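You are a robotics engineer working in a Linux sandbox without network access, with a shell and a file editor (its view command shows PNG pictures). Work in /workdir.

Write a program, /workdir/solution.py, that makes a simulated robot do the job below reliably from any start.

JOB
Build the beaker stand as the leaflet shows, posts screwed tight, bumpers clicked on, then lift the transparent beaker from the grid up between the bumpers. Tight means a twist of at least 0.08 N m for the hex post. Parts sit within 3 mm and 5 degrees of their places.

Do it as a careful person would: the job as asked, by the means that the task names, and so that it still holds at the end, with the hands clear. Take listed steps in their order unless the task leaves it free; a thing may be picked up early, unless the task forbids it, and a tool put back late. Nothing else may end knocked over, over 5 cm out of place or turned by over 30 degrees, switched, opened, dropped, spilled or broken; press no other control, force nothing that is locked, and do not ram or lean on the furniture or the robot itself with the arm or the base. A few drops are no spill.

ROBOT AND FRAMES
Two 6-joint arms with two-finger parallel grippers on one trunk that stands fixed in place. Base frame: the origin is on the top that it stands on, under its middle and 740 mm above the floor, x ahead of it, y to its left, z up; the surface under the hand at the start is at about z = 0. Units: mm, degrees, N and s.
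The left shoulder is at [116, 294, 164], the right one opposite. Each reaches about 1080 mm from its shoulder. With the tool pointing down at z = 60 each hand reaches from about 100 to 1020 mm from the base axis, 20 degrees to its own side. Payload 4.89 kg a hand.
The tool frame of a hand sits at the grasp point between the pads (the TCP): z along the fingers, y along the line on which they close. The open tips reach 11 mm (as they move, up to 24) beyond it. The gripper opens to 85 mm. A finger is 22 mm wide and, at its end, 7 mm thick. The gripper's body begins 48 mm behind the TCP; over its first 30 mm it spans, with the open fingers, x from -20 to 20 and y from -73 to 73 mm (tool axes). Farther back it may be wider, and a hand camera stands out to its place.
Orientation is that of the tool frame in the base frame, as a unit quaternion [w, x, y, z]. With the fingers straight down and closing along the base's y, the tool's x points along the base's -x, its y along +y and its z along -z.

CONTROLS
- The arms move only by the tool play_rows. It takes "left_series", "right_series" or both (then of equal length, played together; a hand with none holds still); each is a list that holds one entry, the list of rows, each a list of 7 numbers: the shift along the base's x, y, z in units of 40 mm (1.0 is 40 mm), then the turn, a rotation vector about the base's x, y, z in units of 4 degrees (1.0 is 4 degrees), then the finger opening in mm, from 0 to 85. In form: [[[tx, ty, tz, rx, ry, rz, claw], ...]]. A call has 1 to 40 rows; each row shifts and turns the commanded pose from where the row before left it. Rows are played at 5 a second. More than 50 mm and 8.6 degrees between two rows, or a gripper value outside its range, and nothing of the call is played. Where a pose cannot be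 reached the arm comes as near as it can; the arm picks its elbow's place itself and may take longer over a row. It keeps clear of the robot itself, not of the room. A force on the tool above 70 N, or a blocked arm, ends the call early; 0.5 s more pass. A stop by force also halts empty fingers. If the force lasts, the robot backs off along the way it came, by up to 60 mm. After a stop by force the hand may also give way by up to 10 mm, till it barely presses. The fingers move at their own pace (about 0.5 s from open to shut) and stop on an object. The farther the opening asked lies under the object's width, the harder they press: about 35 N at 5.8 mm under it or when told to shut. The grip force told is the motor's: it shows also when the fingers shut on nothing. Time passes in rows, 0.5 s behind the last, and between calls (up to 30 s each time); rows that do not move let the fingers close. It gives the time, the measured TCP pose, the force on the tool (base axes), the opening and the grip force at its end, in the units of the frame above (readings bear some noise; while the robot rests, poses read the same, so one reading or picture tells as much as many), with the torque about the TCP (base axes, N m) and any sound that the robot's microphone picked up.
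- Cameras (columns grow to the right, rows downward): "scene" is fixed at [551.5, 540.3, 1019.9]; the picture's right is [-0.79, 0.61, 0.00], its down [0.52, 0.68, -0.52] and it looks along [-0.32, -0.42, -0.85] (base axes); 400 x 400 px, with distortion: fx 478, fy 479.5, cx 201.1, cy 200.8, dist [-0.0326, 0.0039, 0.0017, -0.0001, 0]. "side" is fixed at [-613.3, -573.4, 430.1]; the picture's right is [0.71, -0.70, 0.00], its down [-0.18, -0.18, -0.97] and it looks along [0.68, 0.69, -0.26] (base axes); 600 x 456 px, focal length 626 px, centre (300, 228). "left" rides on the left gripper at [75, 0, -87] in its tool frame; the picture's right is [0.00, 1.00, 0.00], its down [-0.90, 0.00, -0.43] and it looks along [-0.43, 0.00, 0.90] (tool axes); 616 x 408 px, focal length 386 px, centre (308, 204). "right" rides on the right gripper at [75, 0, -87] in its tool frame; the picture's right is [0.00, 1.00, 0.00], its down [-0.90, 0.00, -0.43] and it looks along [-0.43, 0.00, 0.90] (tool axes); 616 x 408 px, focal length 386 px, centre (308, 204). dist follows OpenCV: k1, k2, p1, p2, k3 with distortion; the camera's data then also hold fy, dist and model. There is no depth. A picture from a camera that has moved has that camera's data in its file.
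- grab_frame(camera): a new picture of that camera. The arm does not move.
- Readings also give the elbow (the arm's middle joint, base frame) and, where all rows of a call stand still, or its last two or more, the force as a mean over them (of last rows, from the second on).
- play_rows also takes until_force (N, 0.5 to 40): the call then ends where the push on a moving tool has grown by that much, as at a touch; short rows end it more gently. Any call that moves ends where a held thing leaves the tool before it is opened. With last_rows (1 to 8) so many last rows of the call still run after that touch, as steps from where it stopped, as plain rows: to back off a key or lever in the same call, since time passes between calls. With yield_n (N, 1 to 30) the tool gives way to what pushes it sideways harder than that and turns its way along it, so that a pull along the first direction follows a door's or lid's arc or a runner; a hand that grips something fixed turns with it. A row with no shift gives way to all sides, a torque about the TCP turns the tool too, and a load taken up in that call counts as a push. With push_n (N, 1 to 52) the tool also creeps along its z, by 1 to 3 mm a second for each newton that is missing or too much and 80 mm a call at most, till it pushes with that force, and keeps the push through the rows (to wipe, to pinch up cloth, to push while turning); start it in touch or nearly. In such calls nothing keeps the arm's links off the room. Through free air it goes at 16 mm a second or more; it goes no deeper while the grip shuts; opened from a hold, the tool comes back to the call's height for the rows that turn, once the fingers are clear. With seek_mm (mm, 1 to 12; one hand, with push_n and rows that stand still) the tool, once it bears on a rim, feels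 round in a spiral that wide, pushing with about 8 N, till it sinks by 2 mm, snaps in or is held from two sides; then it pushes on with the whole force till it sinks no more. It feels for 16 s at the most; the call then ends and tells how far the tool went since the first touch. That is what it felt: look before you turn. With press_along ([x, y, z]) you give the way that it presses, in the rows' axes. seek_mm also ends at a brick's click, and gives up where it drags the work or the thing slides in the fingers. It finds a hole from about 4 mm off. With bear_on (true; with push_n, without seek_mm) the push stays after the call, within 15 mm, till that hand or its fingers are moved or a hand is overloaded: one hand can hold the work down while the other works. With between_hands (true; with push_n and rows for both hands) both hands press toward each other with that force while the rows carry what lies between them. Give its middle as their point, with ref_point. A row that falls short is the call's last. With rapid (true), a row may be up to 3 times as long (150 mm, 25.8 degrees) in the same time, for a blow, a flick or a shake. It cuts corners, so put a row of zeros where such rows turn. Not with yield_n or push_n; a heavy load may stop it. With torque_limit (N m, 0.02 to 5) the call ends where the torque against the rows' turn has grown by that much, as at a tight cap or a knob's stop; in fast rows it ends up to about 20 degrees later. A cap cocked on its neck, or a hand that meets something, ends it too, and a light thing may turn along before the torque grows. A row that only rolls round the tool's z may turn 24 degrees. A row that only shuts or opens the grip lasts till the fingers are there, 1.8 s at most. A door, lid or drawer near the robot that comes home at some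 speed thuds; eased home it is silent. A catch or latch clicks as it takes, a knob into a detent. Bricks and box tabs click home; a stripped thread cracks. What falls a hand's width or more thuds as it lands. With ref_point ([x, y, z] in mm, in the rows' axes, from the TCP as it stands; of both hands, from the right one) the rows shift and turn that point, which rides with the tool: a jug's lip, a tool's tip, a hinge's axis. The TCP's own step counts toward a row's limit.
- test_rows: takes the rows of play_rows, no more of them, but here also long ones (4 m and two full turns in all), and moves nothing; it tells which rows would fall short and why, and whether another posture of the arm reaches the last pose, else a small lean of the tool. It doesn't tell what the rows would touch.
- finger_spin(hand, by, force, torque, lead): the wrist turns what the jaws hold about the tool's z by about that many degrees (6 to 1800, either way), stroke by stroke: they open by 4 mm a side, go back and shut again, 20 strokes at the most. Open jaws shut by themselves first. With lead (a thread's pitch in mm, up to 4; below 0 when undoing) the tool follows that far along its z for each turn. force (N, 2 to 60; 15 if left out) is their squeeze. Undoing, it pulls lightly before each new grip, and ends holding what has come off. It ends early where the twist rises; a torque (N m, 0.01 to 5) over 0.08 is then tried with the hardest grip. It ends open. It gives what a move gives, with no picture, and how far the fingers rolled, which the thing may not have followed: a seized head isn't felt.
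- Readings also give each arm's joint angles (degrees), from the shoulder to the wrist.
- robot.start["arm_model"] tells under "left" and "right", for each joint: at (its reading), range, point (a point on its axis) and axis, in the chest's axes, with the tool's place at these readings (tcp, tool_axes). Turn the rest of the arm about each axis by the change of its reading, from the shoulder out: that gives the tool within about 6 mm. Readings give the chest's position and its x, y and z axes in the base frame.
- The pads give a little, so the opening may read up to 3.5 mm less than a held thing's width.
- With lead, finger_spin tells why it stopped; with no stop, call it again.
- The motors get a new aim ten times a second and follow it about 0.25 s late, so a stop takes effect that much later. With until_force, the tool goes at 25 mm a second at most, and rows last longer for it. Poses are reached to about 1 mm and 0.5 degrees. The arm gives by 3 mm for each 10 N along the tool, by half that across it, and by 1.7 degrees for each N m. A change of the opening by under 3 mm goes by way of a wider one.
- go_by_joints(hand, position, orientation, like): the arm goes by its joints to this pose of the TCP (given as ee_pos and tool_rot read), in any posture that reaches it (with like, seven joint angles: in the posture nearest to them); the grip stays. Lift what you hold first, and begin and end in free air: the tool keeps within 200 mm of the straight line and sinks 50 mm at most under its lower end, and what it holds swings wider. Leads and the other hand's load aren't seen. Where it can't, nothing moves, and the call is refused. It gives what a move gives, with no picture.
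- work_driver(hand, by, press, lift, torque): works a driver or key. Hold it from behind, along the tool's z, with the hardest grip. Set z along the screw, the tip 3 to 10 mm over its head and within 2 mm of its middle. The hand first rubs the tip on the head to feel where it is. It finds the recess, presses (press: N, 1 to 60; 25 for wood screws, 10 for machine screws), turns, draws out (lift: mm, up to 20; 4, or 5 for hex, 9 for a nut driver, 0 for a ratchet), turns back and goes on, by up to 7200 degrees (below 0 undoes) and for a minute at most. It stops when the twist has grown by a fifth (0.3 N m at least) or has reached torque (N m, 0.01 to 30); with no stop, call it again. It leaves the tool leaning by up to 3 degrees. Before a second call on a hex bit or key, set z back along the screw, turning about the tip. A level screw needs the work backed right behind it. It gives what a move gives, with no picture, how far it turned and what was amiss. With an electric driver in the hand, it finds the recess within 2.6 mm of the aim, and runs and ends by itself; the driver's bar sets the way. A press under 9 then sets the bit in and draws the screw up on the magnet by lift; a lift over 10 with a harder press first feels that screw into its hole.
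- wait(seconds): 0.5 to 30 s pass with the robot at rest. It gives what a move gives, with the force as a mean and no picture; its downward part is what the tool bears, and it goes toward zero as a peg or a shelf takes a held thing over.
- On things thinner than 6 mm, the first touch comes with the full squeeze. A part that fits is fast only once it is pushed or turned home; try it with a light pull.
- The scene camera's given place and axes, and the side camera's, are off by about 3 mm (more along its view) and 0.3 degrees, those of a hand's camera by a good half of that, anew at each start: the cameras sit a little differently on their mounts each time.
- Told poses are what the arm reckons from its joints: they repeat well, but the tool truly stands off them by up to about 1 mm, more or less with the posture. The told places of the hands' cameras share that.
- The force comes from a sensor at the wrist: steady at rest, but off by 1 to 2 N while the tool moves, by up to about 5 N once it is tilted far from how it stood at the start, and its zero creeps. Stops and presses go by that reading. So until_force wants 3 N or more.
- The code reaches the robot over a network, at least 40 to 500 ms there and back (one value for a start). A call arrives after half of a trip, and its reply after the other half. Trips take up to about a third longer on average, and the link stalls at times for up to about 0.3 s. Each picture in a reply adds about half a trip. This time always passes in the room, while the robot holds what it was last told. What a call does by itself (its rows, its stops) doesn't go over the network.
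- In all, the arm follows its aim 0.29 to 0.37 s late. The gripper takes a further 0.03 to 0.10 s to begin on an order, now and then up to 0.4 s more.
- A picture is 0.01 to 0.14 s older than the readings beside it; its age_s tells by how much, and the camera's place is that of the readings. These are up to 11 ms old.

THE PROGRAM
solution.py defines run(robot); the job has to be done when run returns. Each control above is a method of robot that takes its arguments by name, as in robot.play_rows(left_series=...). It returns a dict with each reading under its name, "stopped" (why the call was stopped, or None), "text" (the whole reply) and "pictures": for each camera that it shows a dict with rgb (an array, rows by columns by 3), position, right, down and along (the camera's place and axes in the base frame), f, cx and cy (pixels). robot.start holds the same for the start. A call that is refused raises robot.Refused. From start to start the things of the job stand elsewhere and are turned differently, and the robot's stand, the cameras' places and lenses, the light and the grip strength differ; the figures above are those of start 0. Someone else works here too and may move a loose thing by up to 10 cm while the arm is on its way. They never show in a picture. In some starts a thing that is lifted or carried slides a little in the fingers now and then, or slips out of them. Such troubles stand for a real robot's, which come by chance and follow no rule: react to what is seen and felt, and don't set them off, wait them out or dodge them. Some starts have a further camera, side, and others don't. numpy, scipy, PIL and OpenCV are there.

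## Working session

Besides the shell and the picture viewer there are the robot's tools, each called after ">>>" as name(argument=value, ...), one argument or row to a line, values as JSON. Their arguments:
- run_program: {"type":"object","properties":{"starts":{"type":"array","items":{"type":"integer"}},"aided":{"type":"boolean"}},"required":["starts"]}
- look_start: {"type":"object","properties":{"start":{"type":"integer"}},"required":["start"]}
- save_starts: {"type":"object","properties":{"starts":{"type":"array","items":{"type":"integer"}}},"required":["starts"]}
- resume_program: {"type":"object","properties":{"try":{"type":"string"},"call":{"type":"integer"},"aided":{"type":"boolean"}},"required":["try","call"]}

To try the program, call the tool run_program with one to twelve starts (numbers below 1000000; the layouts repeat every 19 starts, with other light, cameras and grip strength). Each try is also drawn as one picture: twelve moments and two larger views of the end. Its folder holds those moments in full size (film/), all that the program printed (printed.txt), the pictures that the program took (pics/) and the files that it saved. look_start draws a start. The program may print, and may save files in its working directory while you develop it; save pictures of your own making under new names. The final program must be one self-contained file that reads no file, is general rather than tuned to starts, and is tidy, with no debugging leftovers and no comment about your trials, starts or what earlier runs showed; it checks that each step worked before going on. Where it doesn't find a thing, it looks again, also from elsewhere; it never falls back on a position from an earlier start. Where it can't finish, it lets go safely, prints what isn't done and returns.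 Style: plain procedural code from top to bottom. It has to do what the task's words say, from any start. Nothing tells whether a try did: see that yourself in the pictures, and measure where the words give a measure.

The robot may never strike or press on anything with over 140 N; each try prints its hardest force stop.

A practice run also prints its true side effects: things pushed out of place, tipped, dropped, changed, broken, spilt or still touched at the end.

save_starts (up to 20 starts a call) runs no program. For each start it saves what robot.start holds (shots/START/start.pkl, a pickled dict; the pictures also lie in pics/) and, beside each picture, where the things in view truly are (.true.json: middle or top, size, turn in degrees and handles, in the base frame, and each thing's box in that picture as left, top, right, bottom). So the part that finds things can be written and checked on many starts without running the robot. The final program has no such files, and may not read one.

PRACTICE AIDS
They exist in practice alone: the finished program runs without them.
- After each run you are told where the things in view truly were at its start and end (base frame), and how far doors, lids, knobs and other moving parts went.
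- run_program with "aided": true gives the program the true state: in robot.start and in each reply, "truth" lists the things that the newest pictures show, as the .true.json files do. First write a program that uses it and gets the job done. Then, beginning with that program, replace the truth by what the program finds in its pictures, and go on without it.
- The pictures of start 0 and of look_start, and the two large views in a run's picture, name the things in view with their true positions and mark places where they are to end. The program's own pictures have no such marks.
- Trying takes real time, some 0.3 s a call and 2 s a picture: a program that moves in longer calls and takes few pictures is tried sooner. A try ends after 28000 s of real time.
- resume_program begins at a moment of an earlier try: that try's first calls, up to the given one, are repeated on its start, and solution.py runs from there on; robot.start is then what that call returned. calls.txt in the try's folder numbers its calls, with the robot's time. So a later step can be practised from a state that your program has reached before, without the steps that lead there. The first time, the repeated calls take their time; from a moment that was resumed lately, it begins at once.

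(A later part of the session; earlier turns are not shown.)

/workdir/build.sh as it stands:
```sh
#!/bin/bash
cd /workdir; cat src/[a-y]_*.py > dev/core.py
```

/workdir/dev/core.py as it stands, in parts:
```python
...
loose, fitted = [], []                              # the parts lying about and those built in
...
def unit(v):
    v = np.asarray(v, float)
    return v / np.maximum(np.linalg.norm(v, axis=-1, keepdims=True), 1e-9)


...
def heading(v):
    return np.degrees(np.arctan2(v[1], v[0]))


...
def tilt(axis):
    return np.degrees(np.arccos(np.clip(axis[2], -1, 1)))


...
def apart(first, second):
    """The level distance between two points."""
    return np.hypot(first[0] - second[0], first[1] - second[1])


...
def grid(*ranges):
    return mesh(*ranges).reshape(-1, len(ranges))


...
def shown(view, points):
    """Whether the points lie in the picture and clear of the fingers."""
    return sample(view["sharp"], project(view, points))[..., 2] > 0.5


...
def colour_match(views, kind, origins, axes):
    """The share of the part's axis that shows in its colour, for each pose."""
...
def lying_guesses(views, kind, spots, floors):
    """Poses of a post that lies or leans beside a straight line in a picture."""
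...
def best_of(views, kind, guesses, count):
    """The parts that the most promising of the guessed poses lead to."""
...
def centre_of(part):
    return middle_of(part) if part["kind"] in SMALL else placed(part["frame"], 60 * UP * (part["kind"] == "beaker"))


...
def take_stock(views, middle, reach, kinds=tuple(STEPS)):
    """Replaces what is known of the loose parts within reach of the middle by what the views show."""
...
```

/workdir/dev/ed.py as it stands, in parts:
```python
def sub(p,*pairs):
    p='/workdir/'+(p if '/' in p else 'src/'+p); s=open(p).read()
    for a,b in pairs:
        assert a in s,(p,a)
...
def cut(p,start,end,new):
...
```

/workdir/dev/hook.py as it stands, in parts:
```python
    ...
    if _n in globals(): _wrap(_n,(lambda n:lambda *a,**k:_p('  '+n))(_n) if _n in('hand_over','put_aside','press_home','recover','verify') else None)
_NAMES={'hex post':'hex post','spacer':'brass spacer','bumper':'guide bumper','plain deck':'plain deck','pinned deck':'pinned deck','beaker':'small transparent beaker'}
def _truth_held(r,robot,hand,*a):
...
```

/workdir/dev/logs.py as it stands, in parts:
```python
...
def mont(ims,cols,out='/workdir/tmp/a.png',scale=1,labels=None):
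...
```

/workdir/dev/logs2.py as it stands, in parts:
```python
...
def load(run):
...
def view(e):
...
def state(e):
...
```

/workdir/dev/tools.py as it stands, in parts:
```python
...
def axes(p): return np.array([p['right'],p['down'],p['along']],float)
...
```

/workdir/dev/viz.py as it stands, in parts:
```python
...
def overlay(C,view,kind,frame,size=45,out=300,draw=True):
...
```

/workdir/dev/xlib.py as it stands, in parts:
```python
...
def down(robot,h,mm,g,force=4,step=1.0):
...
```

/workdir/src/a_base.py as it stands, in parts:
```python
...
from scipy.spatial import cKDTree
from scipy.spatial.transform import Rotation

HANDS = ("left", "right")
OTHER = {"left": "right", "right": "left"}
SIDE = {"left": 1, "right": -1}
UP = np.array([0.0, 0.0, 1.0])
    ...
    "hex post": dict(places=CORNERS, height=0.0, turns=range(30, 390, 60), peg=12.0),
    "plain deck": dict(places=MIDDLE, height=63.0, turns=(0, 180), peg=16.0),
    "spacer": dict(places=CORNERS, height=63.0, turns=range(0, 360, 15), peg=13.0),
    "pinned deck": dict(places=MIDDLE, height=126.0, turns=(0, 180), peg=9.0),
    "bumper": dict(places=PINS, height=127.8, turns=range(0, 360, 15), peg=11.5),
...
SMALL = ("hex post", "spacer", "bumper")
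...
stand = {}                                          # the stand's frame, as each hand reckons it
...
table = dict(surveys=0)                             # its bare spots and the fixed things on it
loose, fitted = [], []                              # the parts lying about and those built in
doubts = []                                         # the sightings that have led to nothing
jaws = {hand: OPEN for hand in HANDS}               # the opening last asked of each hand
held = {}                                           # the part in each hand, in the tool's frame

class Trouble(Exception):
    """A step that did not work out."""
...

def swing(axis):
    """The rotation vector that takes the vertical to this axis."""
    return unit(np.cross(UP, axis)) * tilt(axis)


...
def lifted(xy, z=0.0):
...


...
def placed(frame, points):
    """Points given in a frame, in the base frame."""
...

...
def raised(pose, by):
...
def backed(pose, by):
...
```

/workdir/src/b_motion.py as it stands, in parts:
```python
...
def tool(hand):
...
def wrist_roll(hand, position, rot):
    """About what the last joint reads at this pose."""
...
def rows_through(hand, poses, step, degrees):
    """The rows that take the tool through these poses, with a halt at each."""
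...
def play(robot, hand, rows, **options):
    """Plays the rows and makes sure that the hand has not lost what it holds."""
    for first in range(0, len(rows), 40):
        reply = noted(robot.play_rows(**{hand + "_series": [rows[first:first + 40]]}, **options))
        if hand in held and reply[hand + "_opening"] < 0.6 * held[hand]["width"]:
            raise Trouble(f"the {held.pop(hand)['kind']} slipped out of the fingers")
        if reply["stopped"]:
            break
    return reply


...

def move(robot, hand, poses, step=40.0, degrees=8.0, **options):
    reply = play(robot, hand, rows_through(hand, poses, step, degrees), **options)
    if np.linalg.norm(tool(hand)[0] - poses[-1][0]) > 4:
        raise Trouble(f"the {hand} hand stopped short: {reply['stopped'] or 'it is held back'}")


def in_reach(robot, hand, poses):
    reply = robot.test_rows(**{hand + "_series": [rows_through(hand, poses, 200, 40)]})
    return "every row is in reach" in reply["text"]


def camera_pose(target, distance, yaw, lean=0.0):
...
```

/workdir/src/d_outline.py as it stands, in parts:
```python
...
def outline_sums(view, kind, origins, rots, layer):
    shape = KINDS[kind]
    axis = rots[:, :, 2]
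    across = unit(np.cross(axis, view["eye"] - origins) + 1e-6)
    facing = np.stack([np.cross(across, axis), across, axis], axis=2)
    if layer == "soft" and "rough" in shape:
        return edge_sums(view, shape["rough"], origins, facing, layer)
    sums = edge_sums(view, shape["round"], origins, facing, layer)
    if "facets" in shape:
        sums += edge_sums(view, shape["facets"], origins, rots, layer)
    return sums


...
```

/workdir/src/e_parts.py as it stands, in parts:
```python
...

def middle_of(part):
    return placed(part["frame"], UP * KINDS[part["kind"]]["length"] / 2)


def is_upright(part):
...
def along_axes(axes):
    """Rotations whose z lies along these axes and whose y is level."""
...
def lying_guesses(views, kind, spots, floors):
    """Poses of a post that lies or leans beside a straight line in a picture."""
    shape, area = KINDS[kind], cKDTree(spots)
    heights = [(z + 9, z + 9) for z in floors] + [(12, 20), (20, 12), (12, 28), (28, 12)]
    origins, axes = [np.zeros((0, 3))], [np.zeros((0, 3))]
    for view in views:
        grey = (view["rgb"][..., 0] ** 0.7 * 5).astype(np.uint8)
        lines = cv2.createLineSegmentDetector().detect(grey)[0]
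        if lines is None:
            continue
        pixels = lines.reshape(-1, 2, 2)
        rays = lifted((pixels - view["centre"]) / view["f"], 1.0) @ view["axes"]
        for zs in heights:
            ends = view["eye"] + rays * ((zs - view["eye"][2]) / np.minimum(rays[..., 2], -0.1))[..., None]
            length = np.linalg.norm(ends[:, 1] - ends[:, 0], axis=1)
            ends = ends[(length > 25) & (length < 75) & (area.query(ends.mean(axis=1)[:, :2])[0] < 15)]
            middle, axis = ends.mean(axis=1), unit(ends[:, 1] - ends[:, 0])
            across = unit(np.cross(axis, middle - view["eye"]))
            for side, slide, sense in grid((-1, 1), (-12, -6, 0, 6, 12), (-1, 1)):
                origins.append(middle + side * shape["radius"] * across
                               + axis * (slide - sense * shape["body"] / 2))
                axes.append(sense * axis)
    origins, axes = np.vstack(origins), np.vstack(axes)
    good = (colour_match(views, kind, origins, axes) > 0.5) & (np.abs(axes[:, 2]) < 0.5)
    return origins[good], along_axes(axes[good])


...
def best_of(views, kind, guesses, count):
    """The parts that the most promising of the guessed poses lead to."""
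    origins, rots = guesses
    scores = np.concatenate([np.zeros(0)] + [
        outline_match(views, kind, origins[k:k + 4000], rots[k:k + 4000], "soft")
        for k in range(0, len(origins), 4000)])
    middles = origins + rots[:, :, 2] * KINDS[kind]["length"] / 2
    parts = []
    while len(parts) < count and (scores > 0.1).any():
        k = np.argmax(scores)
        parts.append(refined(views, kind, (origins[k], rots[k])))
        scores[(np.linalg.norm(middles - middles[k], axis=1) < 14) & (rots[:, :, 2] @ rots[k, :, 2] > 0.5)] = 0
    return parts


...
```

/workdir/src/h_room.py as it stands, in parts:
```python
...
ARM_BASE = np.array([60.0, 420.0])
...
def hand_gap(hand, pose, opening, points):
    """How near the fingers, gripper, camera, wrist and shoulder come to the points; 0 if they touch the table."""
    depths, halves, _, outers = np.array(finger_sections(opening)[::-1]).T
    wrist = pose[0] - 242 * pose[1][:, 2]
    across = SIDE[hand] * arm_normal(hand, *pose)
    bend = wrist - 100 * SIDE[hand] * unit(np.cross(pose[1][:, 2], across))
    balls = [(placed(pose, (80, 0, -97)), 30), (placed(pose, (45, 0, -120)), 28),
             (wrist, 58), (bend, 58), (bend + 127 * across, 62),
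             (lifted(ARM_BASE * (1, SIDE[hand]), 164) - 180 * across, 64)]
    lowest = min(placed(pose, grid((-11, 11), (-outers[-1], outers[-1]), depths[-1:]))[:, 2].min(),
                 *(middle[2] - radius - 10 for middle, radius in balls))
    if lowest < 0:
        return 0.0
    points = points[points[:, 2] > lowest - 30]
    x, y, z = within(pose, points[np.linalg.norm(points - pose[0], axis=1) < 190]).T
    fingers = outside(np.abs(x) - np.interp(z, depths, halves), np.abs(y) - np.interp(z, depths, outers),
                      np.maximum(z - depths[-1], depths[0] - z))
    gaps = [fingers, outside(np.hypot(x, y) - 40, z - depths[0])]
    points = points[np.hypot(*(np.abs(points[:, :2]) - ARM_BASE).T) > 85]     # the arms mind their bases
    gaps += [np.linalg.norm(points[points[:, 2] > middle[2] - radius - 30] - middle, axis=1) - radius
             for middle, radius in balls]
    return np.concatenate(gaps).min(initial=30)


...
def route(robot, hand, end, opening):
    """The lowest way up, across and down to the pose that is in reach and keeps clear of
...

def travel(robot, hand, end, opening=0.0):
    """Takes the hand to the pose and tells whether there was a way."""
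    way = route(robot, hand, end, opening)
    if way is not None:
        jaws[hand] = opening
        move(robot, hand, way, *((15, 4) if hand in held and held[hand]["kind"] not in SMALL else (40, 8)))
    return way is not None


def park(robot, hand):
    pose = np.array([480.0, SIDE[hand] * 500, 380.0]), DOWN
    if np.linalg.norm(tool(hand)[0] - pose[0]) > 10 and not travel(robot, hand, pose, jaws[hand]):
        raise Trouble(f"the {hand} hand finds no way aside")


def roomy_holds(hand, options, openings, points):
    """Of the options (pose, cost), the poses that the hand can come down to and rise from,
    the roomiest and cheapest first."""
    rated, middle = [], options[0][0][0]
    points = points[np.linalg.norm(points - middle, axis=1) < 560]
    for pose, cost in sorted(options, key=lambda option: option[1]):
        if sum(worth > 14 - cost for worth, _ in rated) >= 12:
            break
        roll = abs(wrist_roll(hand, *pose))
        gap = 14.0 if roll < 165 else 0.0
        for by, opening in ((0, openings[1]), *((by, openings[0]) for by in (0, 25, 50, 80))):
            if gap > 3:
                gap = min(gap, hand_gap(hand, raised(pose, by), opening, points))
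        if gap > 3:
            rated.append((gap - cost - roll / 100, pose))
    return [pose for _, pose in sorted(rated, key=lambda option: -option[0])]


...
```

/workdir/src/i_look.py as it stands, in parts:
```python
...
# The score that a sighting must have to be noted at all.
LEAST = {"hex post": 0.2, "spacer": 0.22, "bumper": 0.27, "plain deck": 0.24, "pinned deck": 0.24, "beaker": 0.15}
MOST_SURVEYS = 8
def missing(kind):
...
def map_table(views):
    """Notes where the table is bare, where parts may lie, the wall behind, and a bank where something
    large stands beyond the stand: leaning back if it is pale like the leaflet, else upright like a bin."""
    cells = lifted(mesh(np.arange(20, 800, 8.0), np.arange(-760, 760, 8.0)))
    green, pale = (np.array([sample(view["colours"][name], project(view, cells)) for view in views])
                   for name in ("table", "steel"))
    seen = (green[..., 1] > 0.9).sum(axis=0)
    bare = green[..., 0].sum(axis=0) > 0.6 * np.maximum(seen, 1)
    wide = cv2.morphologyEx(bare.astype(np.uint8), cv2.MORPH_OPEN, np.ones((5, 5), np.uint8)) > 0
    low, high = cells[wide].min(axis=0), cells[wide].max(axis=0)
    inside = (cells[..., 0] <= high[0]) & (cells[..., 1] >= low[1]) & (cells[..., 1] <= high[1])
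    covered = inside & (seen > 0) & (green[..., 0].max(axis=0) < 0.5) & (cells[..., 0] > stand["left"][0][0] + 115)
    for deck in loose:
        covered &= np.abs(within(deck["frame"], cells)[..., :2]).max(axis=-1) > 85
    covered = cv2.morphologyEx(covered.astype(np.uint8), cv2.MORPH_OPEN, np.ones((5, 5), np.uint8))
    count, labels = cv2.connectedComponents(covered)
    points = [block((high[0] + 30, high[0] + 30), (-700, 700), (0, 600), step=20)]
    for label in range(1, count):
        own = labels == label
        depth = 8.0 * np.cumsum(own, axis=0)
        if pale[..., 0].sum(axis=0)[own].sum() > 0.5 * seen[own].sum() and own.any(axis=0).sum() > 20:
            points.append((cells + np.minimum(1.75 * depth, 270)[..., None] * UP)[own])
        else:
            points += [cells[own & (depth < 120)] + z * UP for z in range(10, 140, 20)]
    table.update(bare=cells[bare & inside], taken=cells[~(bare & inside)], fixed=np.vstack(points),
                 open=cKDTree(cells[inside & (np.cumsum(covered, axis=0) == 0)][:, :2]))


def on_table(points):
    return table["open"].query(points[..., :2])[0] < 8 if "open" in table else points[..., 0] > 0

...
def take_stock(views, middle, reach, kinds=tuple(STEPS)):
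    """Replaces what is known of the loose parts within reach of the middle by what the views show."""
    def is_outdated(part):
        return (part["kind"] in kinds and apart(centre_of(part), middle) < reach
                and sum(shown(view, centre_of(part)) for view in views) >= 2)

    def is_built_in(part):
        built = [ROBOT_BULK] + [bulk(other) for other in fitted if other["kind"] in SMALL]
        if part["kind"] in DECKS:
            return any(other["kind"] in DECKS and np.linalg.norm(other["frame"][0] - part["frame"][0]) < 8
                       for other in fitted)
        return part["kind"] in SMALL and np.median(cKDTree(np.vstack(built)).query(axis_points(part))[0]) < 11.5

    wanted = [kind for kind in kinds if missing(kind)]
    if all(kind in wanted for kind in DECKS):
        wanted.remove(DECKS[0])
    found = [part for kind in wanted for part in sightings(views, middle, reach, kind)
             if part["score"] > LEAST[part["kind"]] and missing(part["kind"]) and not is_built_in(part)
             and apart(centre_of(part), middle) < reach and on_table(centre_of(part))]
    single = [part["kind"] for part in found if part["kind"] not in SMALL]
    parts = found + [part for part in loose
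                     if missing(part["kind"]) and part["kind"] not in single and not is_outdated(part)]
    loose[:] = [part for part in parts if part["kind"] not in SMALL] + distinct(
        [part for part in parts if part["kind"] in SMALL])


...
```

View /workdir/tmp/a.png

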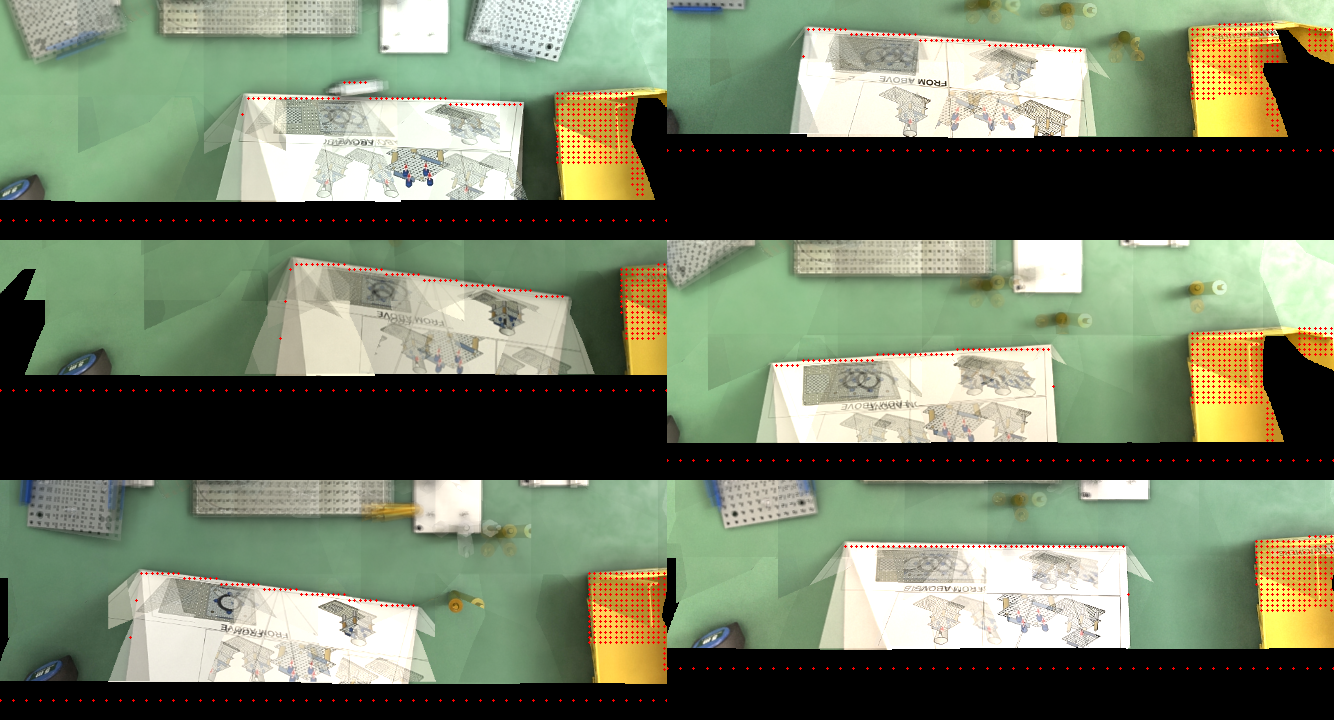

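```bash
cd /workdir && python3 -c "import scipy,cv2,numpy;print(scipy.__version__,cv2.__version__,numpy.__version__)" && cat > dev/evallying.py <<'P'
import sys; sys.path.insert(0,'/workdir/dev')
from logs2 import *
import time,itertools
NAMES={'hex post':'hex post','brass spacer':'spacer','guide bumper':'bumper'}
def sets(D):
    out=[];cur=[]
    for e in D['log']:
        if e['stack'][-1:]==['views_around'] and 'fetch' in e['stack'] and (not cur or (e['call']-cur[-1]['call']<6 and len(cur)<3)): cur.append(e)
        else:
            if len(cur)>1: out.append(cur)
            cur=[e] if e['stack'][-1:]==['views_around'] and 'fetch' in e['stack'] else []
    return out+([cur] if len(cur)>1 else [])
def target(V):
    A=sum(np.eye(3)-np.outer(v['axes'][2],v['axes'][2]) for v in V); b=sum((np.eye(3)-np.outer(v['axes'][2],v['axes'][2]))@v['eye'] for v in V)
    return np.linalg.solve(A,b)
if __name__=='__main__':
  for run in sys.argv[1:]:
    D=load(run)
    for E in sets(D):
        T={}
        for e in E:
            for t in e['truth'] or []:
                if t['name'] in NAMES: T[tuple(t['centre'])]=t
        V=[view(e) for e in E]; m=target(V)
        ly=[t for t in T.values() if t['tilt']>30 and C.apart(t['centre'],m)<110]
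        empty=not any(C.apart(t['centre'],m)<40 for t in T.values()) and np.linalg.norm(V[0]['eye']-m)<270
        if not ly and not empty: continue
        state(E[0]); C.loose[:]=[p for p in C.loose if p['kind'] not in C.SMALL]; t0=time.time()
        C.take_stock(V,m,130,C.SMALL)
        s='%s %d at %s %.1fs:'%(run,E[0]['call'],m.round(),time.time()-t0)
        P=[p for p in C.loose if p['kind'] in C.SMALL]
        for t in ly:
            near=[p for p in P if p['kind']==NAMES[t['name']] and np.linalg.norm(C.centre_of(p)-t['centre'])<40]
            s+='\n     true %s %s t%d -> '%(t['name'],t['centre'],t['tilt'])+'; '.join('err %s t%.0f s%.2f'%(C.centre_of(p)-t['centre'],C.tilt(p['frame'][1][:,2]),p['score']) for p in near)
        for p in P:
            if not any(NAMES[t['name']]==p['kind'] and np.linalg.norm(C.centre_of(p)-t['centre'])<40 for t in T.values()):
                s+='\n     false %s %s t%.0f s%.2f'%(p['kind'],C.centre_of(p),C.tilt(p['frame'][1][:,2]),p['score'])
        print(s,flush=True)
P
(python3 dev/evallying.py 019_start1 019_start18 > tmp/l1.txt 2>&1 &) ; python3 dev/evallying.py 019_start9 017_start6 017_start13 > tmp/l2.txt 2>&1; sleep 20; cat tmp/l1.txt tmp/l2.txt | cut -c1-170
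```

```text
1.16.1 4.12.0 2.3.5
019_start1 126 at [340.  45.  43.] 2.3s:
     true hex post [342.0, -16.0, 22.0] t70 -> err [ 0.1  0.2 -0.8] t71 s0.46
019_start1 156 at [285.  45.  43.] 2.7s:
     true hex post [342.0, -16.0, 22.0] t70 -> err [-0.1  0.4 -1. ] t71 s0.42
     false hex post [270.6 161.1   7.7] t85 s0.22
019_start1 281 at [339. -13.  15.] 2.1s:
     true hex post [342.0, -16.0, 22.0] t70 -> err [-0.   0.3 -0.8] t71 s0.45
019_start1 382 at [ 397. -179.   22.] 1.7s:
     true hex post [399.0, -180.0, 22.0] t90 -> 
019_start1 397 at [223. -11.   9.] 1.9s:
     true hex post [223.0, -11.0, 10.0] t90 -> err [2.6 0.1 2.8] t100 s0.29
     false hex post [275.1 103.6  25.5] t68 s0.24
019_start1 417 at [519. 148.   8.] 1.6s:
     true hex post [520.0, 148.0, 10.0] t90 -> err [-0.2 -0.2 -1.4] t90 s0.47
019_start1 472 at [225. -11.  14.] 2.1s:
     true hex post [215.0, -15.0, 10.0] t90 -> err [ 0.4 -0.4 -1.8] t90 s0.45
     false hex post [295.3  91.9  18.3] t90 s0.24
019_start1 486 at [215. -15.   7.] 2.2s:
     true hex post [215.0, -15.0, 10.0] t90 -> err [-0.3  0.8 -0.3] t90 s0.46
     false hex post [266.5  58.8   7.8] t82 s0.21
019_start1 500 at [215. -14.   8.] 2.3s:
     true hex post [215.0, -15.0, 10.0] t90 -> err [2.8 0.7 3.3] t100 s0.29
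     false hex post [319.6 -22.3   8.1] t97 s0.21
019_start1 586 at [360. -87.  23.] 2.3s:
     true hex post [399.0, -180.0, 22.0] t90 -> err [-0.2  1.5  3.8] t84 s0.32
     true hex post [362.0, -88.0, 22.0] t90 -> err [-0.9  1.6  0.8] t90 s0.44
019_start1 598 at [ 398. -179.   24.] 1.8s:
     true hex post [399.0, -180.0, 22.0] t90 -> err [-0.5  1.2  0.6] t89 s0.37
     true hex post [362.0, -88.0, 22.0] t90 -> err [-0.8  1.4  0.8] t90 s0.38
019_start1 612 at [206. -47.  10.] 2.1s:
     true hex post [212.0, -15.0, 10.0] t90 -> err [ 0.2 -0.5 -1.7] t90 s0.44
     false hex post [264.2  49.7  27. ] t85 s0.20
019_start1 626 at [361. -86.  23.] 2.0s:
     true hex post [399.0, -180.0, 22.0] t90 -> err [-0.3  1.7  4. ] t84 s0.33
     true hex post [362.0, -88.0, 22.0] t90 -> err [-0.9  1.6  0.4] t90 s0.43
019_start1 675 at [ 398. -178.   25.] 1.5s:
     true hex post [399.0, -180.0, 22.0] t90 -> err [-0.6  1.3  0.4] t90 s0.38
     false hex post [ 370.  -233.1   27.3] t96 s0.20
019_start1 689 at [ 397. -178.   20.] 1.6s:
     true hex post [399.0, -180.0, 22.0] t90 -> err [-0.8 -0.1 -0.8] t90 s0.43
019_start1 709 at [ 397. -180.   21.] 1.5s:
     true hex post [399.0, -180.0, 22.0] t90 -> err [-0.7  1.3  0.4] t90 s0.37
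019_start1 723 at [ 397. -178.   23.] 1.4s:
     true hex post [399.0, -180.0, 22.0] t90 -> err [-0.7  1.3  0.6] t90 s0.39
019_start1 737 at [212. -16.   8.] 2.0s:
     true hex post [212.0, -15.0, 10.0] t90 -> err [-0.6 -2.1  2.3] t99 s0.29
019_start9 339 at [540. 194.  39.] 0.8s:
     true hex post [520.0, 165.0, 10.0] t90 -> err [-0.1  0.5 -1.5] t90 s0.37
019_start9 445 at [356. 170.  36.] 2.4s:
     true hex post [417.0, 242.0, 10.0] t90 -> err [ 0.5  1.2 -1.4] t89 s0.52
     false hex post [299.3 218.1   5.1] t90 s0.20
019_start9 471 at [417. 243.   9.] 1.8s:
     true hex post [417.0, 242.0, 10.0] t90 -> err [ 0.2  0.9 -1.3] t90 s0.40
     false hex post [301.9 230.3  13. ] t90 s0.28
019_start9 549 at [302. 231.  13.] 2.1s:
019_start9 562 at [520. 166.   8.] 1.6s:
     true hex post [520.0, 165.0, 10.0] t90 -> err [ 0.1  0.5 -1.5] t90 s0.40
017_start6 396 at [447. 207.   7.] 0.4s:
     true brass spacer [447.0, 207.0, 9.0] t90 -> err [-0.2  0.1 -0.5] t90 s0.38
017_start6 659 at [547. 510.  19.] 0.5s:
017_start6 927 at [568. 490.  84.] 0.3s:
017_start6 1062 at [547. 457.  25.] 0.5s:
017_start6 1330 at [545. 508.  18.] 0.3s:
017_start6 1465 at [566. 493.  83.] 0.3s:
017_start6 1600 at [530. 461.  44.] 0.4s:
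017_start6 1677 at [545. 509.  24.] 0.3s:
017_start6 1945 at [569. 496.  84.] 0.3s:
017_start6 2080 at [567. 494.  81.] 0.3s:
017_start6 2539 at [569. 495.  80.] 0.3s:
017_start6 2674 at [566. 493.  78.] 0.4s:
017_start13 156 at [395. 146.  45.] 2.5s:
     true brass spacer [445.0, 88.0, 20.0] t70 -> err [-0.7  0.2 -0.8] t69 s0.41
017_start13 216 at [475. 193.  44.] 2.1s:
     true brass spacer [445.0, 88.0, 20.0] t70 -> err [-0.8 -0.3 -0.7] t71 s0.40
017_start13 384 at [443.  87.  22.] 0.8s:
     true brass spacer [445.0, 88.0, 20.0] t70 -> err [-0.8 -0.1 -0.6] t69 s0.42
```

```bash
cd /workdir && cat > tmp/l3.py <<'P'
import sys; sys.path.insert(0,'/workdir/dev')
from evallying import *
from viz import overlay
from core import *
D=load('019_start1'); ims=[]
for c,true in ((382,(399,-180,22)),(397,(223,-11,10)),(737,(212,-15,10))):
    E=[E for E in sets(D) if E[0]['call']==c][0]; V=[view(e) for e in E]; state(E[0]); m=target(V)
    spots = grid(*(np.arange(at - 130, at + 130, 2.5) for at in m[:2]))
    G=lying_guesses(V,'hex post',spots,[0,6,12.7]); print(len(G[0]))
    P=best_of(V,'hex post',G,10)
    for p in P: print('  ',centre_of(p),round(tilt(p['frame'][1][:,2])),round(heading(p['frame'][1][:,2])),round(p['score'],2),round(colour_match(V,'hex post',p['frame'][0][None],p['frame'][1][None,:,2])[0],2))
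    p=min(P,key=lambda p:np.linalg.norm(centre_of(p)-true))
    ims+=[overlay(C,v,'hex post',p['frame'],55,400) for v in V]
mont(ims,3)
P
python3 tmp/l3.py
```

```text
4250
   [ 394.2 -180.7   10.6] 92 22 0.2 0.96
   [ 318.  -343.4   16.9] 115 -115 0.2 0.76
   [ 339.5 -320.9   23.5] 96 -124 0.14 0.65
   [ 350.2 -309.1   25.7] 87 51 0.15 0.88
   [ 377.3 -181.2   27.9] 93 -160 0.17 0.96
   [315.3 -64.6  26.4] 68 -86 0.17 0.89
   [ 324.4 -291.3   20.7] 74 14 0.17 0.9
   [ 393.4 -178.    25.6] 75 20 0.18 0.96
   [ 411.4 -267.8    7.9] 117 96 0.18 0.88
   [ 375.7 -311.1   23.9] 82 54 0.15 0.73
1829
   [225.6 -10.9  12.8] 100 134 0.29 0.96
   [296.6 106.8   4.8] 82 -6 0.21 0.52
   [281.5 131.4   6. ] 89 -133 0.19 0.64
   [291.4  95.7  12.3] 72 -20 0.18 0.67
   [275.1 103.6  25.5] 68 -119 0.24 0.83
   [283.1 112.2  17.5] 118 57 0.08 0.18
   [276.  116.9   8.1] 74 -133 0.21 0.75
   [273.9 100.8   9.7] 89 -178 0.17 0.73
   [290.9 -95.6  17.2] 90 -96 0.2 0.69
   [234.2 -25.9   5.4] 84 -52 0.15 0.64
1969
   [211.4 -17.1  12.3] 99 124 0.29 0.96
   [277.7 116.2  14.4] 118 66 0.08 0.16
   [274.4 106.4   4.4] 91 178 0.15 0.53
   [265.4  54.   21.7] 115 -87 0.18 0.96
   [222.7 -30.    5.6] 83 -54 0.14 0.64
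   [266.7  58.7   9. ] 93 90 0.18 0.94
   [318.3 -23.7  14.2] 95 5 0.19 0.96
   [294.2 -55.4  17.7] 69 -92 0.15 0.95
   [215.1 -32.2  11.9] 89 128 0.1 0.95
   [217.1 -32.   23.2] 63 -56 0.16 0.56
```

View /workdir/tmp/a.png

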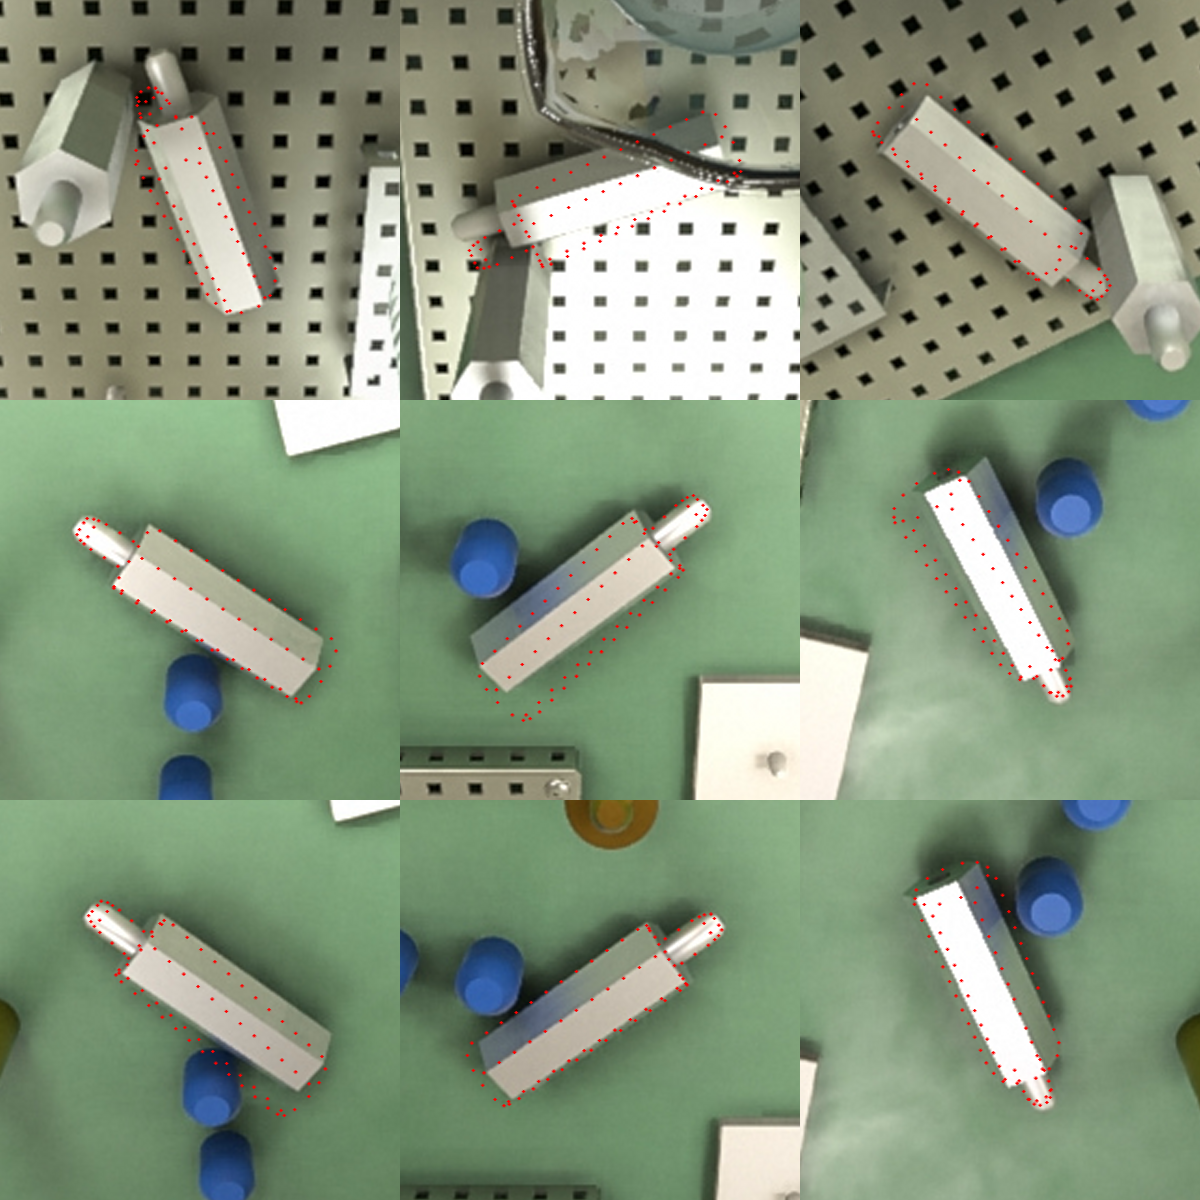

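```bash
cd /workdir && cat dev/ed.py && python3 - <<'P'
import sys; sys.path.insert(0,'dev')
from ed import *
sub('d_outline.py',('''    if layer == "soft" and "rough" in shape:
''','''    if layer == "soft" and "rough" in shape and abs(axis[0, 2]) > 0.5:
'''))
sub('e_parts.py',('''            across = unit(np.cross(axis, middle - view["eye"]))
            for side, slide, sense in grid((-1, 1), (-12, -6, 0, 6, 12), (-1, 1)):
                origins.append(middle + side * shape["radius"] * across
                               + axis * (slide - sense * shape["body"] / 2))
                axes.append(sense * axis)
''','''            across = unit(np.cross(axis, middle - view["eye"]))
            offsets = [-shape["radius"], shape["radius"]]
            if "facets" in shape:
                offsets = (along_axes(axis) @ RIDGES.T * across[..., None]).sum(axis=1).T[..., None]
            for offset in offsets:
                for slide, sense in grid((-12, -8, -4, 0, 4, 8, 12), (-1, 1)):
                    origins.append(middle - offset * across + axis * (slide - sense * shape["body"] / 2))
                    axes.append(sense * axis)
'''),
('''def middle_of(part):''','''RIDGES = np.array([(0, -11, 0), (-9.5, -5.5, 0), (-9.5, 5.5, 0), (0, 11, 0)])    # those on top of a lying hex post


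def middle_of(part):'''),
('''        scores[(np.linalg.norm(middles - middles[k], axis=1) < 14) & (rots[:, :, 2] @ rots[k, :, 2] > 0.5)] = 0
''','''        settled = parts[-1]["score"] > 0.33 or is_upright(parts[-1])
        near = (np.linalg.norm(middles - middles[k], axis=1) < 14) & (rots[:, :, 2] @ rots[k, :, 2] > 0.5)
        scores[near] *= 0 if settled else 0.75
        scores[k] = 0
'''))
P
./build.sh; (python3 dev/evallying.py 019_start1  > tmp/l1.txt 2>&1 &) ; python3 dev/evallying.py 019_start9 017_start13 > tmp/l2.txt 2>&1; sleep 45; cat tmp/l1.txt tmp/l2.txt | cut -c1-170 | tr -d '\n' | sed 's/01[79]_start/\n/g; s/  */ /g; s/hex post//g'
```

```text
def sub(p,*pairs):
    p='/workdir/'+(p if '/' in p else 'src/'+p); s=open(p).read()
    for a,b in pairs:
        assert a in s,(p,a)
        s=s.replace(a,b)
    open(p,'w').write(s)
def cut(p,start,end,new):
    p='/workdir/'+(p if '/' in p else 'src/'+p); s=open(p).read()
    i=s.index(start); j=s.index(end,i+1) if end else len(s)
    open(p,'w').write(s[:i]+new+s[j:])

1 126 at [340. 45. 43.] 3.0s: true  [342.0, -16.0, 22.0] t70 -> err [ 0.1 0.2 -0.8] t71 s0.46
1 156 at [285. 45. 43.] 3.4s: true  [342.0, -16.0, 22.0] t70 -> err [-0.1 0.3 -1. ] t71 s0.42 false  [274.4 155. 10.7] t107 s0.21
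1 281 at [339. -13. 15.] 3.0s: true  [342.0, -16.0, 22.0] t70 -> err [-0. 0.3 -0.8] t71 s0.45
1 382 at [ 397. -179. 22.] 2.4s: true  [399.0, -180.0, 22.0] t90 -> err [-0.8 1.3 0.6] t91 s0.41
1 397 at [223. -11. 9.] 2.2s: true  [223.0, -11.0, 10.0] t90 -> err [ 0.2 -0.9 -1.8] t90 s0.45 false  [275.5 101.1 24.1] t95 s0.24
1 417 at [519. 148. 8.] 2.0s: true  [520.0, 148.0, 10.0] t90 -> err [-0.2 -0.2 -1.4] t90 s0.47
1 472 at [225. -11. 14.] 3.2s: true  [215.0, -15.0, 10.0] t90 -> err [ 0.3 -0.5 -1.8] t90 s0.45 false  [295.3 94. 14.7] t89 s0.23
1 486 at [215. -15. 7.] 2.7s: true  [215.0, -15.0, 10.0] t90 -> err [-0.2 0.8 -0.2] t90 s0.46
1 500 at [215. -14. 8.] 2.5s: true  [215.0, -15.0, 10.0] t90 -> err [ 0.1 -0.5 -1.6] t90 s0.42 false  [319.3 -23.4 9.6] t96 s0.20
1 586 at [360. -87. 23.] 2.6s: true  [399.0, -180.0, 22.0] t90 -> err [-0.5 1.5 0.8] t89 s0.34 true  [362.0, -88.0, 22.0] t90 -> err [-0.9 1.6 0.7] t90 s0.44
1 598 at [ 398. -179. 24.] 2.1s: true  [399.0, -180.0, 22.0] t90 -> err [-0.5 1.2 0.6] t89 s0.37 true  [362.0, -88.0, 22.0] t90 -> err [-0.8 1.4 0.9] t90 s0.38
1 612 at [206. -47. 10.] 2.7s: true  [212.0, -15.0, 10.0] t90 -> err [ 0.2 -0.5 -1.6] t90 s0.44
1 626 at [361. -86. 23.] 2.4s: true  [399.0, -180.0, 22.0] t90 -> err [-0.7 1.7 0.6] t89 s0.35 true  [362.0, -88.0, 22.0] t90 -> err [-0.9 1.6 0.5] t90 s0.43
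1 675 at [ 398. -178. 25.] 2.0s: true  [399.0, -180.0, 22.0] t90 -> err [-0.6 1.3 0.3] t90 s0.38
1 689 at [ 397. -178. 20.] 2.3s: true  [399.0, -180.0, 22.0] t90 -> err [-0.8 -0.1 -0.8] t90 s0.43
1 709 at [ 397. -180. 21.] 2.0s: true  [399.0, -180.0, 22.0] t90 -> err [-0.7 1.3 0.4] t90 s0.37
1 723 at [ 397. -178. 23.] 2.2s: true  [399.0, -180.0, 22.0] t90 -> err [-0.7 1.3 0.7] t90 s0.39
1 737 at [212. -16. 8.] 2.4s: true  [212.0, -15.0, 10.0] t90 -> err [ 0.2 -0.5 -1.6] t90 s0.47
9 339 at [540. 194. 39.] 1.3s: true  [520.0, 165.0, 10.0] t90 -> err [-0.1 0.5 -1.6] t90 s0.37
9 445 at [356. 170. 36.] 3.7s: true  [417.0, 242.0, 10.0] t90 -> err [ 0.5 1.2 -1.3] t89 s0.52 false  [368.8 82.9 12.1] t87 s0.21
9 471 at [417. 243. 9.] 2.4s: true  [417.0, 242.0, 10.0] t90 -> err [ 0.2 0.9 -1.1] t90 s0.40 false  [301.8 230.2 13. ] t90 s0.28
9 549 at [302. 231. 13.] 2.4s: false  [300.4 218.2 7.1] t97 s0.21
9 562 at [520. 166. 8.] 2.1s: true  [520.0, 165.0, 10.0] t90 -> err [ 0.1 0.5 -1.5] t90 s0.40
13 156 at [395. 146. 45.] 3.3s: true brass spacer [445.0, 88.0, 20.0] t70 -> err [-0.7 0.2 -0.8] t69 s0.41
13 216 at [475. 193. 44.] 2.6s: true brass spacer [445.0, 88.0, 20.0] t70 -> err [-0.8 -0.4 -0.7] t71 s0.40
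13 384 at [443. 87. 22.] 0.8s: true brass spacer [445.0, 88.0, 20.0] t70 -> err [-0.8 -0.1 -0.6] t69 s0.42
```

```bash
cd /workdir && python3 - <<'P'
import sys; sys.path.insert(0,'dev')
from ed import *
sub('a_base.py',('''doubts = []                                         # the sightings that have led to nothing
''','''doubts = []                                         # the sightings that have led to nothing
mishaps = []                                        # where a hand has lost or met something
'''),
('''def swing(axis):''','''def aligning(first, second):
    """The least rotation that takes the first direction to the second."""
    return Rotation.align_vectors([second], [first])[0].as_matrix()


def swing(axis):'''))
sub('b_motion.py',('''            raise Trouble(f"the {held.pop(hand)['kind']} slipped out of the fingers")
''','''            mishaps.append(tool(hand)[0])
            raise Trouble(f"the {held.pop(hand)['kind']} slipped out of the fingers")
'''))
cut('b_motion.py','def move(','def in_reach','''def move(robot, hand, poses, step=40.0, degrees=8.0, **options):
    """Takes the tool through the poses, and makes up for what the arm had given under a push."""
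    reply = play(robot, hand, rows_through(hand, poses, step, degrees), **options)
    if not reply["stopped"] and 2 < np.linalg.norm(tool(hand)[0] - poses[-1][0]) < 10:
        reply = play(robot, hand, rows_through(hand, poses[-1:], 3, degrees), until_force=8)
    if np.linalg.norm(tool(hand)[0] - poses[-1][0]) > 4:
        mishaps.append(tool(hand)[0])
        raise Trouble(f"the {hand} hand stopped short: {reply['stopped'] or 'it is held back'}")


''')
sub('h_room.py',('''    """How near the fingers, gripper, camera, wrist and shoulder come to the points; 0 if they touch the table."""''',
'''    """How near the fingers, gripper, camera, wrist and shoulder come to the points;
    0 if they touch the table, or if the arm cannot fold or stretch that far."""'''),
('''    balls = [(placed(pose, (80, 0, -97)), 30), (placed(pose, (45, 0, -120)), 28),
             (wrist, 58), (bend, 58), (bend + 127 * across, 62),
             (lifted(ARM_BASE * (1, SIDE[hand]), 164) - 180 * across, 64)]
''','''    shoulder, forearm = lifted(ARM_BASE * (1, SIDE[hand]), 164), bend + 127 * across
    balls = [(placed(pose, (80, 0, -97)), 30), (placed(pose, (45, 0, -120)), 28),
             (wrist, 58), (bend, 58), (forearm, 62), (shoulder - 180 * across, 64)]
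'''),
('''    if lowest < 0:
''','''    if lowest < 0 or np.linalg.norm(wrist - shoulder) < 284 or np.linalg.norm(forearm - shoulder) > 808:
'''))
cut('h_room.py','def travel(','def park(','''def travel(robot, hand, end, opening=0.0):
    """Takes the hand to the pose and tells whether there was a way. With a load it feels its way down."""
    way = route(robot, hand, end, opening)
    if way is None:
        return False
    jaws[hand] = opening
    if hand in held:
        move(robot, hand, way[:-1], *((40, 8) if held[hand]["kind"] in SMALL else (15, 4)))
        move(robot, hand, [end], step=5, until_force=8)
    else:
        move(robot, hand, way)
    return True


''')
cut('h_room.py','def roomy_holds(',None,'''def roomy_holds(hand, holds, points, enough=12):
    """Those of the holds that the hand can come down to and rise from, the roomiest and cheapest first.
    A hold is a dict with the tool's pose, the width between the pads, their opening and a cost."""
    rated = []
    points = points[np.linalg.norm(points - holds[0]["pose"][0], axis=1) < 560]
    for hold in sorted(holds, key=lambda hold: hold["cost"]):
        if sum(worth > 14 - hold["cost"] for worth, _ in rated) >= enough:
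            break
        roll = abs(wrist_roll(hand, *hold["pose"]))
        gap = 14.0 if roll < 165 else 0.0
        for by, opening in ((0, hold["width"]), *((by, hold["opening"]) for by in (0, 25, 50, 80))):
            if gap > 3:
                gap = min(gap, hand_gap(hand, raised(hold["pose"], by), opening, points))
        if gap > 3:
            rated.append((gap - hold["cost"] - roll / 100, hold))
    return [hold for _, hold in sorted(rated, key=lambda each: -each[0])]


def best_hold(robot, hand, holds, points):
    """The best of the roomy holds that is in reach; None if there is none."""
    failed = [np.full(6, np.inf)]
    for enough in (12, len(holds)):
        for hold in roomy_holds(hand, holds, points, enough):
            pose = hold["pose"]
            posture = np.concatenate([backed(pose, 242)[0], 25 * pose[1][:, 0]])
            if len(failed) < 40 and np.linalg.norm(failed - posture, axis=1).min() > 20:
                above = max(90, tool(hand)[0][2] - pose[0][2])
                if any(in_reach(robot, hand, [raised(pose, by), pose]) for by in (above, 90)):
                    return hold
                failed.append(posture)
    return None
''')
sub('i_look.py',('"beaker": 0.15}','"beaker": 0.17}'),
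('''        own = labels == label
        depth = 8.0 * np.cumsum(own, axis=0)
        if pale[..., 0].sum(axis=0)[own].sum() > 0.5 * seen[own].sum() and own.any(axis=0).sum() > 20:
            points.append((cells + np.minimum(1.75 * depth, 270)[..., None] * UP)[own])
        else:
            points += [cells[own & (depth < 120)] + z * UP for z in range(10, 140, 20)]
''','''        own = labels == label
        columns = np.flatnonzero(own.any(axis=0))
        if pale[..., 0].sum(axis=0)[own].sum() > 0.5 * seen[own].sum() and len(columns) > 20:
            front = cells[own.argmax(axis=0)[columns], columns]     # straight, but for what lies against it
            slope, offset = siegelslopes(front[:, 0], front[:, 1])
            depth = cells[..., 0] - slope * cells[..., 1] - offset + 5
            covered[own & (depth < 0)] = 0
            points.append((cells + np.minimum(1.6 * depth, 270)[..., None] * UP)[own & (depth >= 0)])
        else:
            points += [cells[own & (np.cumsum(own, axis=0) < 15)] + z * UP for z in range(10, 140, 20)]
    inside &= np.linalg.norm(np.abs(cells[..., :2]) - ARM_BASE, axis=-1) > 150
'''),
('''    single = [part["kind"] for part in found if part["kind"] not in SMALL]
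    parts = found + [part for part in loose
                     if missing(part["kind"]) and part["kind"] not in single and not is_outdated(part)]
''','''    parts = found + [part for part in loose if missing(part["kind"]) and not is_outdated(part)]
'''),
('''        return (part["kind"] in kinds and apart(centre_of(part), middle) < reach
                and sum(shown(view, centre_of(part)) for view in views) >= 2)
''','''        if any(other["kind"] == part["kind"] and apart(centre_of(other), centre_of(part)) < 60
               for other in found if other["kind"] not in SMALL):
            return True
        return (part["kind"] in kinds and apart(centre_of(part), middle) < reach
                and sum(shown(view, centre_of(part)) for view in views) >= 2)
'''))
sub('a_base.py',('''from scipy.spatial.transform import Rotation
''','''from scipy.spatial.transform import Rotation
from scipy.stats import siegelslopes
'''))
P
./build.sh
cat > dev/evalsurvey.py <<'P'
import sys; sys.path.insert(0,'/workdir/dev')
from logs2 import *
import time
NAMES={'hex post':'hex post','brass spacer':'spacer','guide bumper':'bumper','small transparent beaker':'beaker','plain deck':'plain deck','pinned deck':'pinned deck'}
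def sets(D):
    out=[];cur=[]
    for e in D['log']:
        if e['stack'][-1:]==['survey'] and (not cur or (e['call']-cur[-1]['call']<25 and not(e['hand']=='right' and cur[-1]['hand']=='left'))): cur.append(e)
        else:
            if len(cur)>5: out.append(cur)
            cur=[e] if e['stack'][-1:]==['survey'] else []
    return out+([cur] if len(cur)>5 else [])
if __name__=='__main__':
  for arg in sys.argv[1:]:
    run,_,n=arg.partition(':'); D=load(run); C.table.clear()
    for E in sets(D)[:int(n or 1)]:
        V=[view(e) for e in E]; state(E[0]); C.loose.clear(); m=C.stand['left'][0]; t0=time.time()
        C.take_stock(V,m,620,C.DECKS)
        if 'fixed' not in C.table: C.map_table(V)
        C.take_stock(V,m,620,C.SMALL+('beaker',))
        T={}
        for e in E:
            for t in e['truth'] or []:
                if t['name'] in NAMES: T[tuple(t['centre'])]=t
        s='%s %d %.0fs:'%(run,E[0]['call'],time.time()-t0)
        for k in C.STEPS:
            P=[p for p in C.loose if p['kind']==k]; used=[]; s+='\n    %s:'%k
            for t in T.values():
                if NAMES[t['name']]!=k or any(C.apart(C.centre_of(f),t['centre'])<15 and f['kind']==k for f in C.fitted): continue
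                near=[p for p in P if np.linalg.norm(C.centre_of(p)-t['centre'])<25]; used+=near
                s+=' '+('%.2f'%near[0]['score'] if near else 'MISS%s'%t['centre'])+('L' if t['tilt']>30 else '')
            s+=' | '+' '.join('%.2f%s'%(p['score'],C.centre_of(p).round()) for p in P if not any(p is u for u in used))
        print(s.replace('\n   ',';'),flush=True)
P
(python3 dev/evalsurvey.py 019_start1:3 019_start0 017_start2 > tmp/l1.txt 2>&1 &) ; python3 dev/evalsurvey.py 019_start18:3 017_start13 017_start6 019_start9 > tmp/l2.txt 2>&1; sleep 5; cat tmp/l1.txt tmp/l2.txt
```

```text
019_start1 62 65s:; hex post: 0.30 0.32 0.33L 0.32 | 0.30[ 685. -539.   15.] 0.23[ 696. -489.    6.] 0.23[ 687. -486.   28.]; plain deck: 0.43 | ; spacer: 0.43 0.44 0.39 0.42 | ; pinned deck: 0.43 | ; bumper: 0.55 0.53 0.51 0.52 | ; beaker: MISS[353.0, -273.0, 72.0] | 0.33[ 368. -262.   92.]
019_start1 316 62s:; hex post: 0.32L 0.38L 0.42L | 0.25[ 694. -545.   21.]; plain deck: 0.44 | ; spacer: 0.37 0.43 0.36 0.43 | ; pinned deck: 0.43 | ; bumper: 0.54 0.49 0.54 0.52 | ; beaker: MISS[353.0, -273.0, 72.0] | 0.32[ 368. -262.   91.]
019_start1 520 61s:; hex post: 0.30L 0.39L 0.37L | 0.26[ 679. -493.   22.]; plain deck: 0.44 | ; spacer: 0.40 0.45 0.34 0.44 | ; pinned deck: 0.38 | ; bumper: 0.57 0.53 0.55 0.58 | ; beaker: MISS[353.0, -273.0, 72.0] | 0.27[ 368. -262.   91.]
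019_start0 62 63s:; hex post: 0.24 0.28 0.27 0.27 | 0.29[ 574. -383.   25.]; plain deck: 0.36 | ; spacer: 0.33 0.40 0.39 0.30 | ; pinned deck: 0.42 | ; bumper: 0.46 0.48 0.54 0.58 | ; beaker: MISS[253.0, -123.0, 72.0] | 0.34[ 268. -112.   92.]
017_start2 62 62s:; hex post: 0.34 0.34 0.33 0.30 | 0.29[ 630. -435.   15.] 0.23[ 296. -349.    7.]; plain deck: 0.52 | ; spacer: 0.43 0.43 0.49 0.41 | ; pinned deck: 0.44 | ; bumper: 0.61 0.44 0.59 0.47 | ; beaker: MISS[306.0, -175.0, 72.0] | 0.31[ 322. -164.   91.]
019_start18 62 62s:; hex post: 0.35 0.34 0.32 0.41L | 0.27[ 675. -501.   26.] 0.21[ 673. -472.   17.]; plain deck: 0.50 | ; spacer: 0.46 0.43 0.46 0.45 | 0.27[547. 512.  14.]; pinned deck: 0.43 | ; bumper: 0.51 0.52 0.55 0.55 | ; beaker: MISS[359.0, -226.0, 72.0] | 0.32[ 374. -214.   91.]
019_start18 229 58s:; hex post: 0.42L | 0.28[ 681. -491.   28.] 0.21[ 348. -457.   27.]; plain deck: 0.47 | ; spacer: 0.45 0.40 0.42 0.43 | ; pinned deck: 0.41 | ; bumper: 0.56 0.49 0.56 0.54 | ; beaker: MISS[359.0, -226.0, 72.0] | 0.32[ 374. -214.   91.]
019_start18 330 51s:; hex post: 0.39L | 0.33[ 699. -446.   12.] 0.25[ 662. -466.   22.]; plain deck: 0.46 | ; spacer: 0.45 0.44 0.46 0.46 | ; pinned deck: 0.42 | ; bumper: 0.57 0.51 0.57 0.57 | ; beaker: MISS[359.0, -226.0, 72.0] | 0.29[ 374. -215.   91.]
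017_start13 62 62s:; hex post: 0.32 0.30 0.30 0.37 | 0.26[ 682. -437.   15.] 0.21[ 316. -307.    6.]; plain deck: 0.44 | ; spacer: 0.33L 0.39 0.43 0.34 | ; pinned deck: 0.45 | ; bumper: 0.55 0.52 0.56 0.51 | ; beaker: MISS[360.0, -170.0, 72.0] | 0.30[ 375. -160.   90.]
017_start6 62 61s:; hex post: 0.31 0.27 0.27 0.29 | 0.25[ 680. -483.   20.] 0.20[373. 311.   7.]; plain deck: 0.44 | ; spacer: 0.30 0.38 0.31L 0.34 | ; pinned deck: 0.46 | ; bumper: 0.48 0.52 0.45 0.44 | ; beaker: MISS[353.0, -223.0, 72.0] | 0.29[ 368. -213.   91.]
019_start9 62 51s:; hex post: 0.35 0.32 0.36 0.36 | 0.28[ 576. -532.   23.] 0.23[300. 217.   7.] 0.23[ 233. -433.   20.] 0.22[ 245. -465.   20.]; plain deck: 0.44 | ; spacer: 0.43 0.42 0.42 0.45 | 0.25[447. 462.  17.]; pinned deck: 0.46 | ; bumper: 0.55 0.56 0.54 0.49 | ; beaker: MISS[253.0, -273.0, 72.0] | 0.30[ 268. -261.   91.]
```

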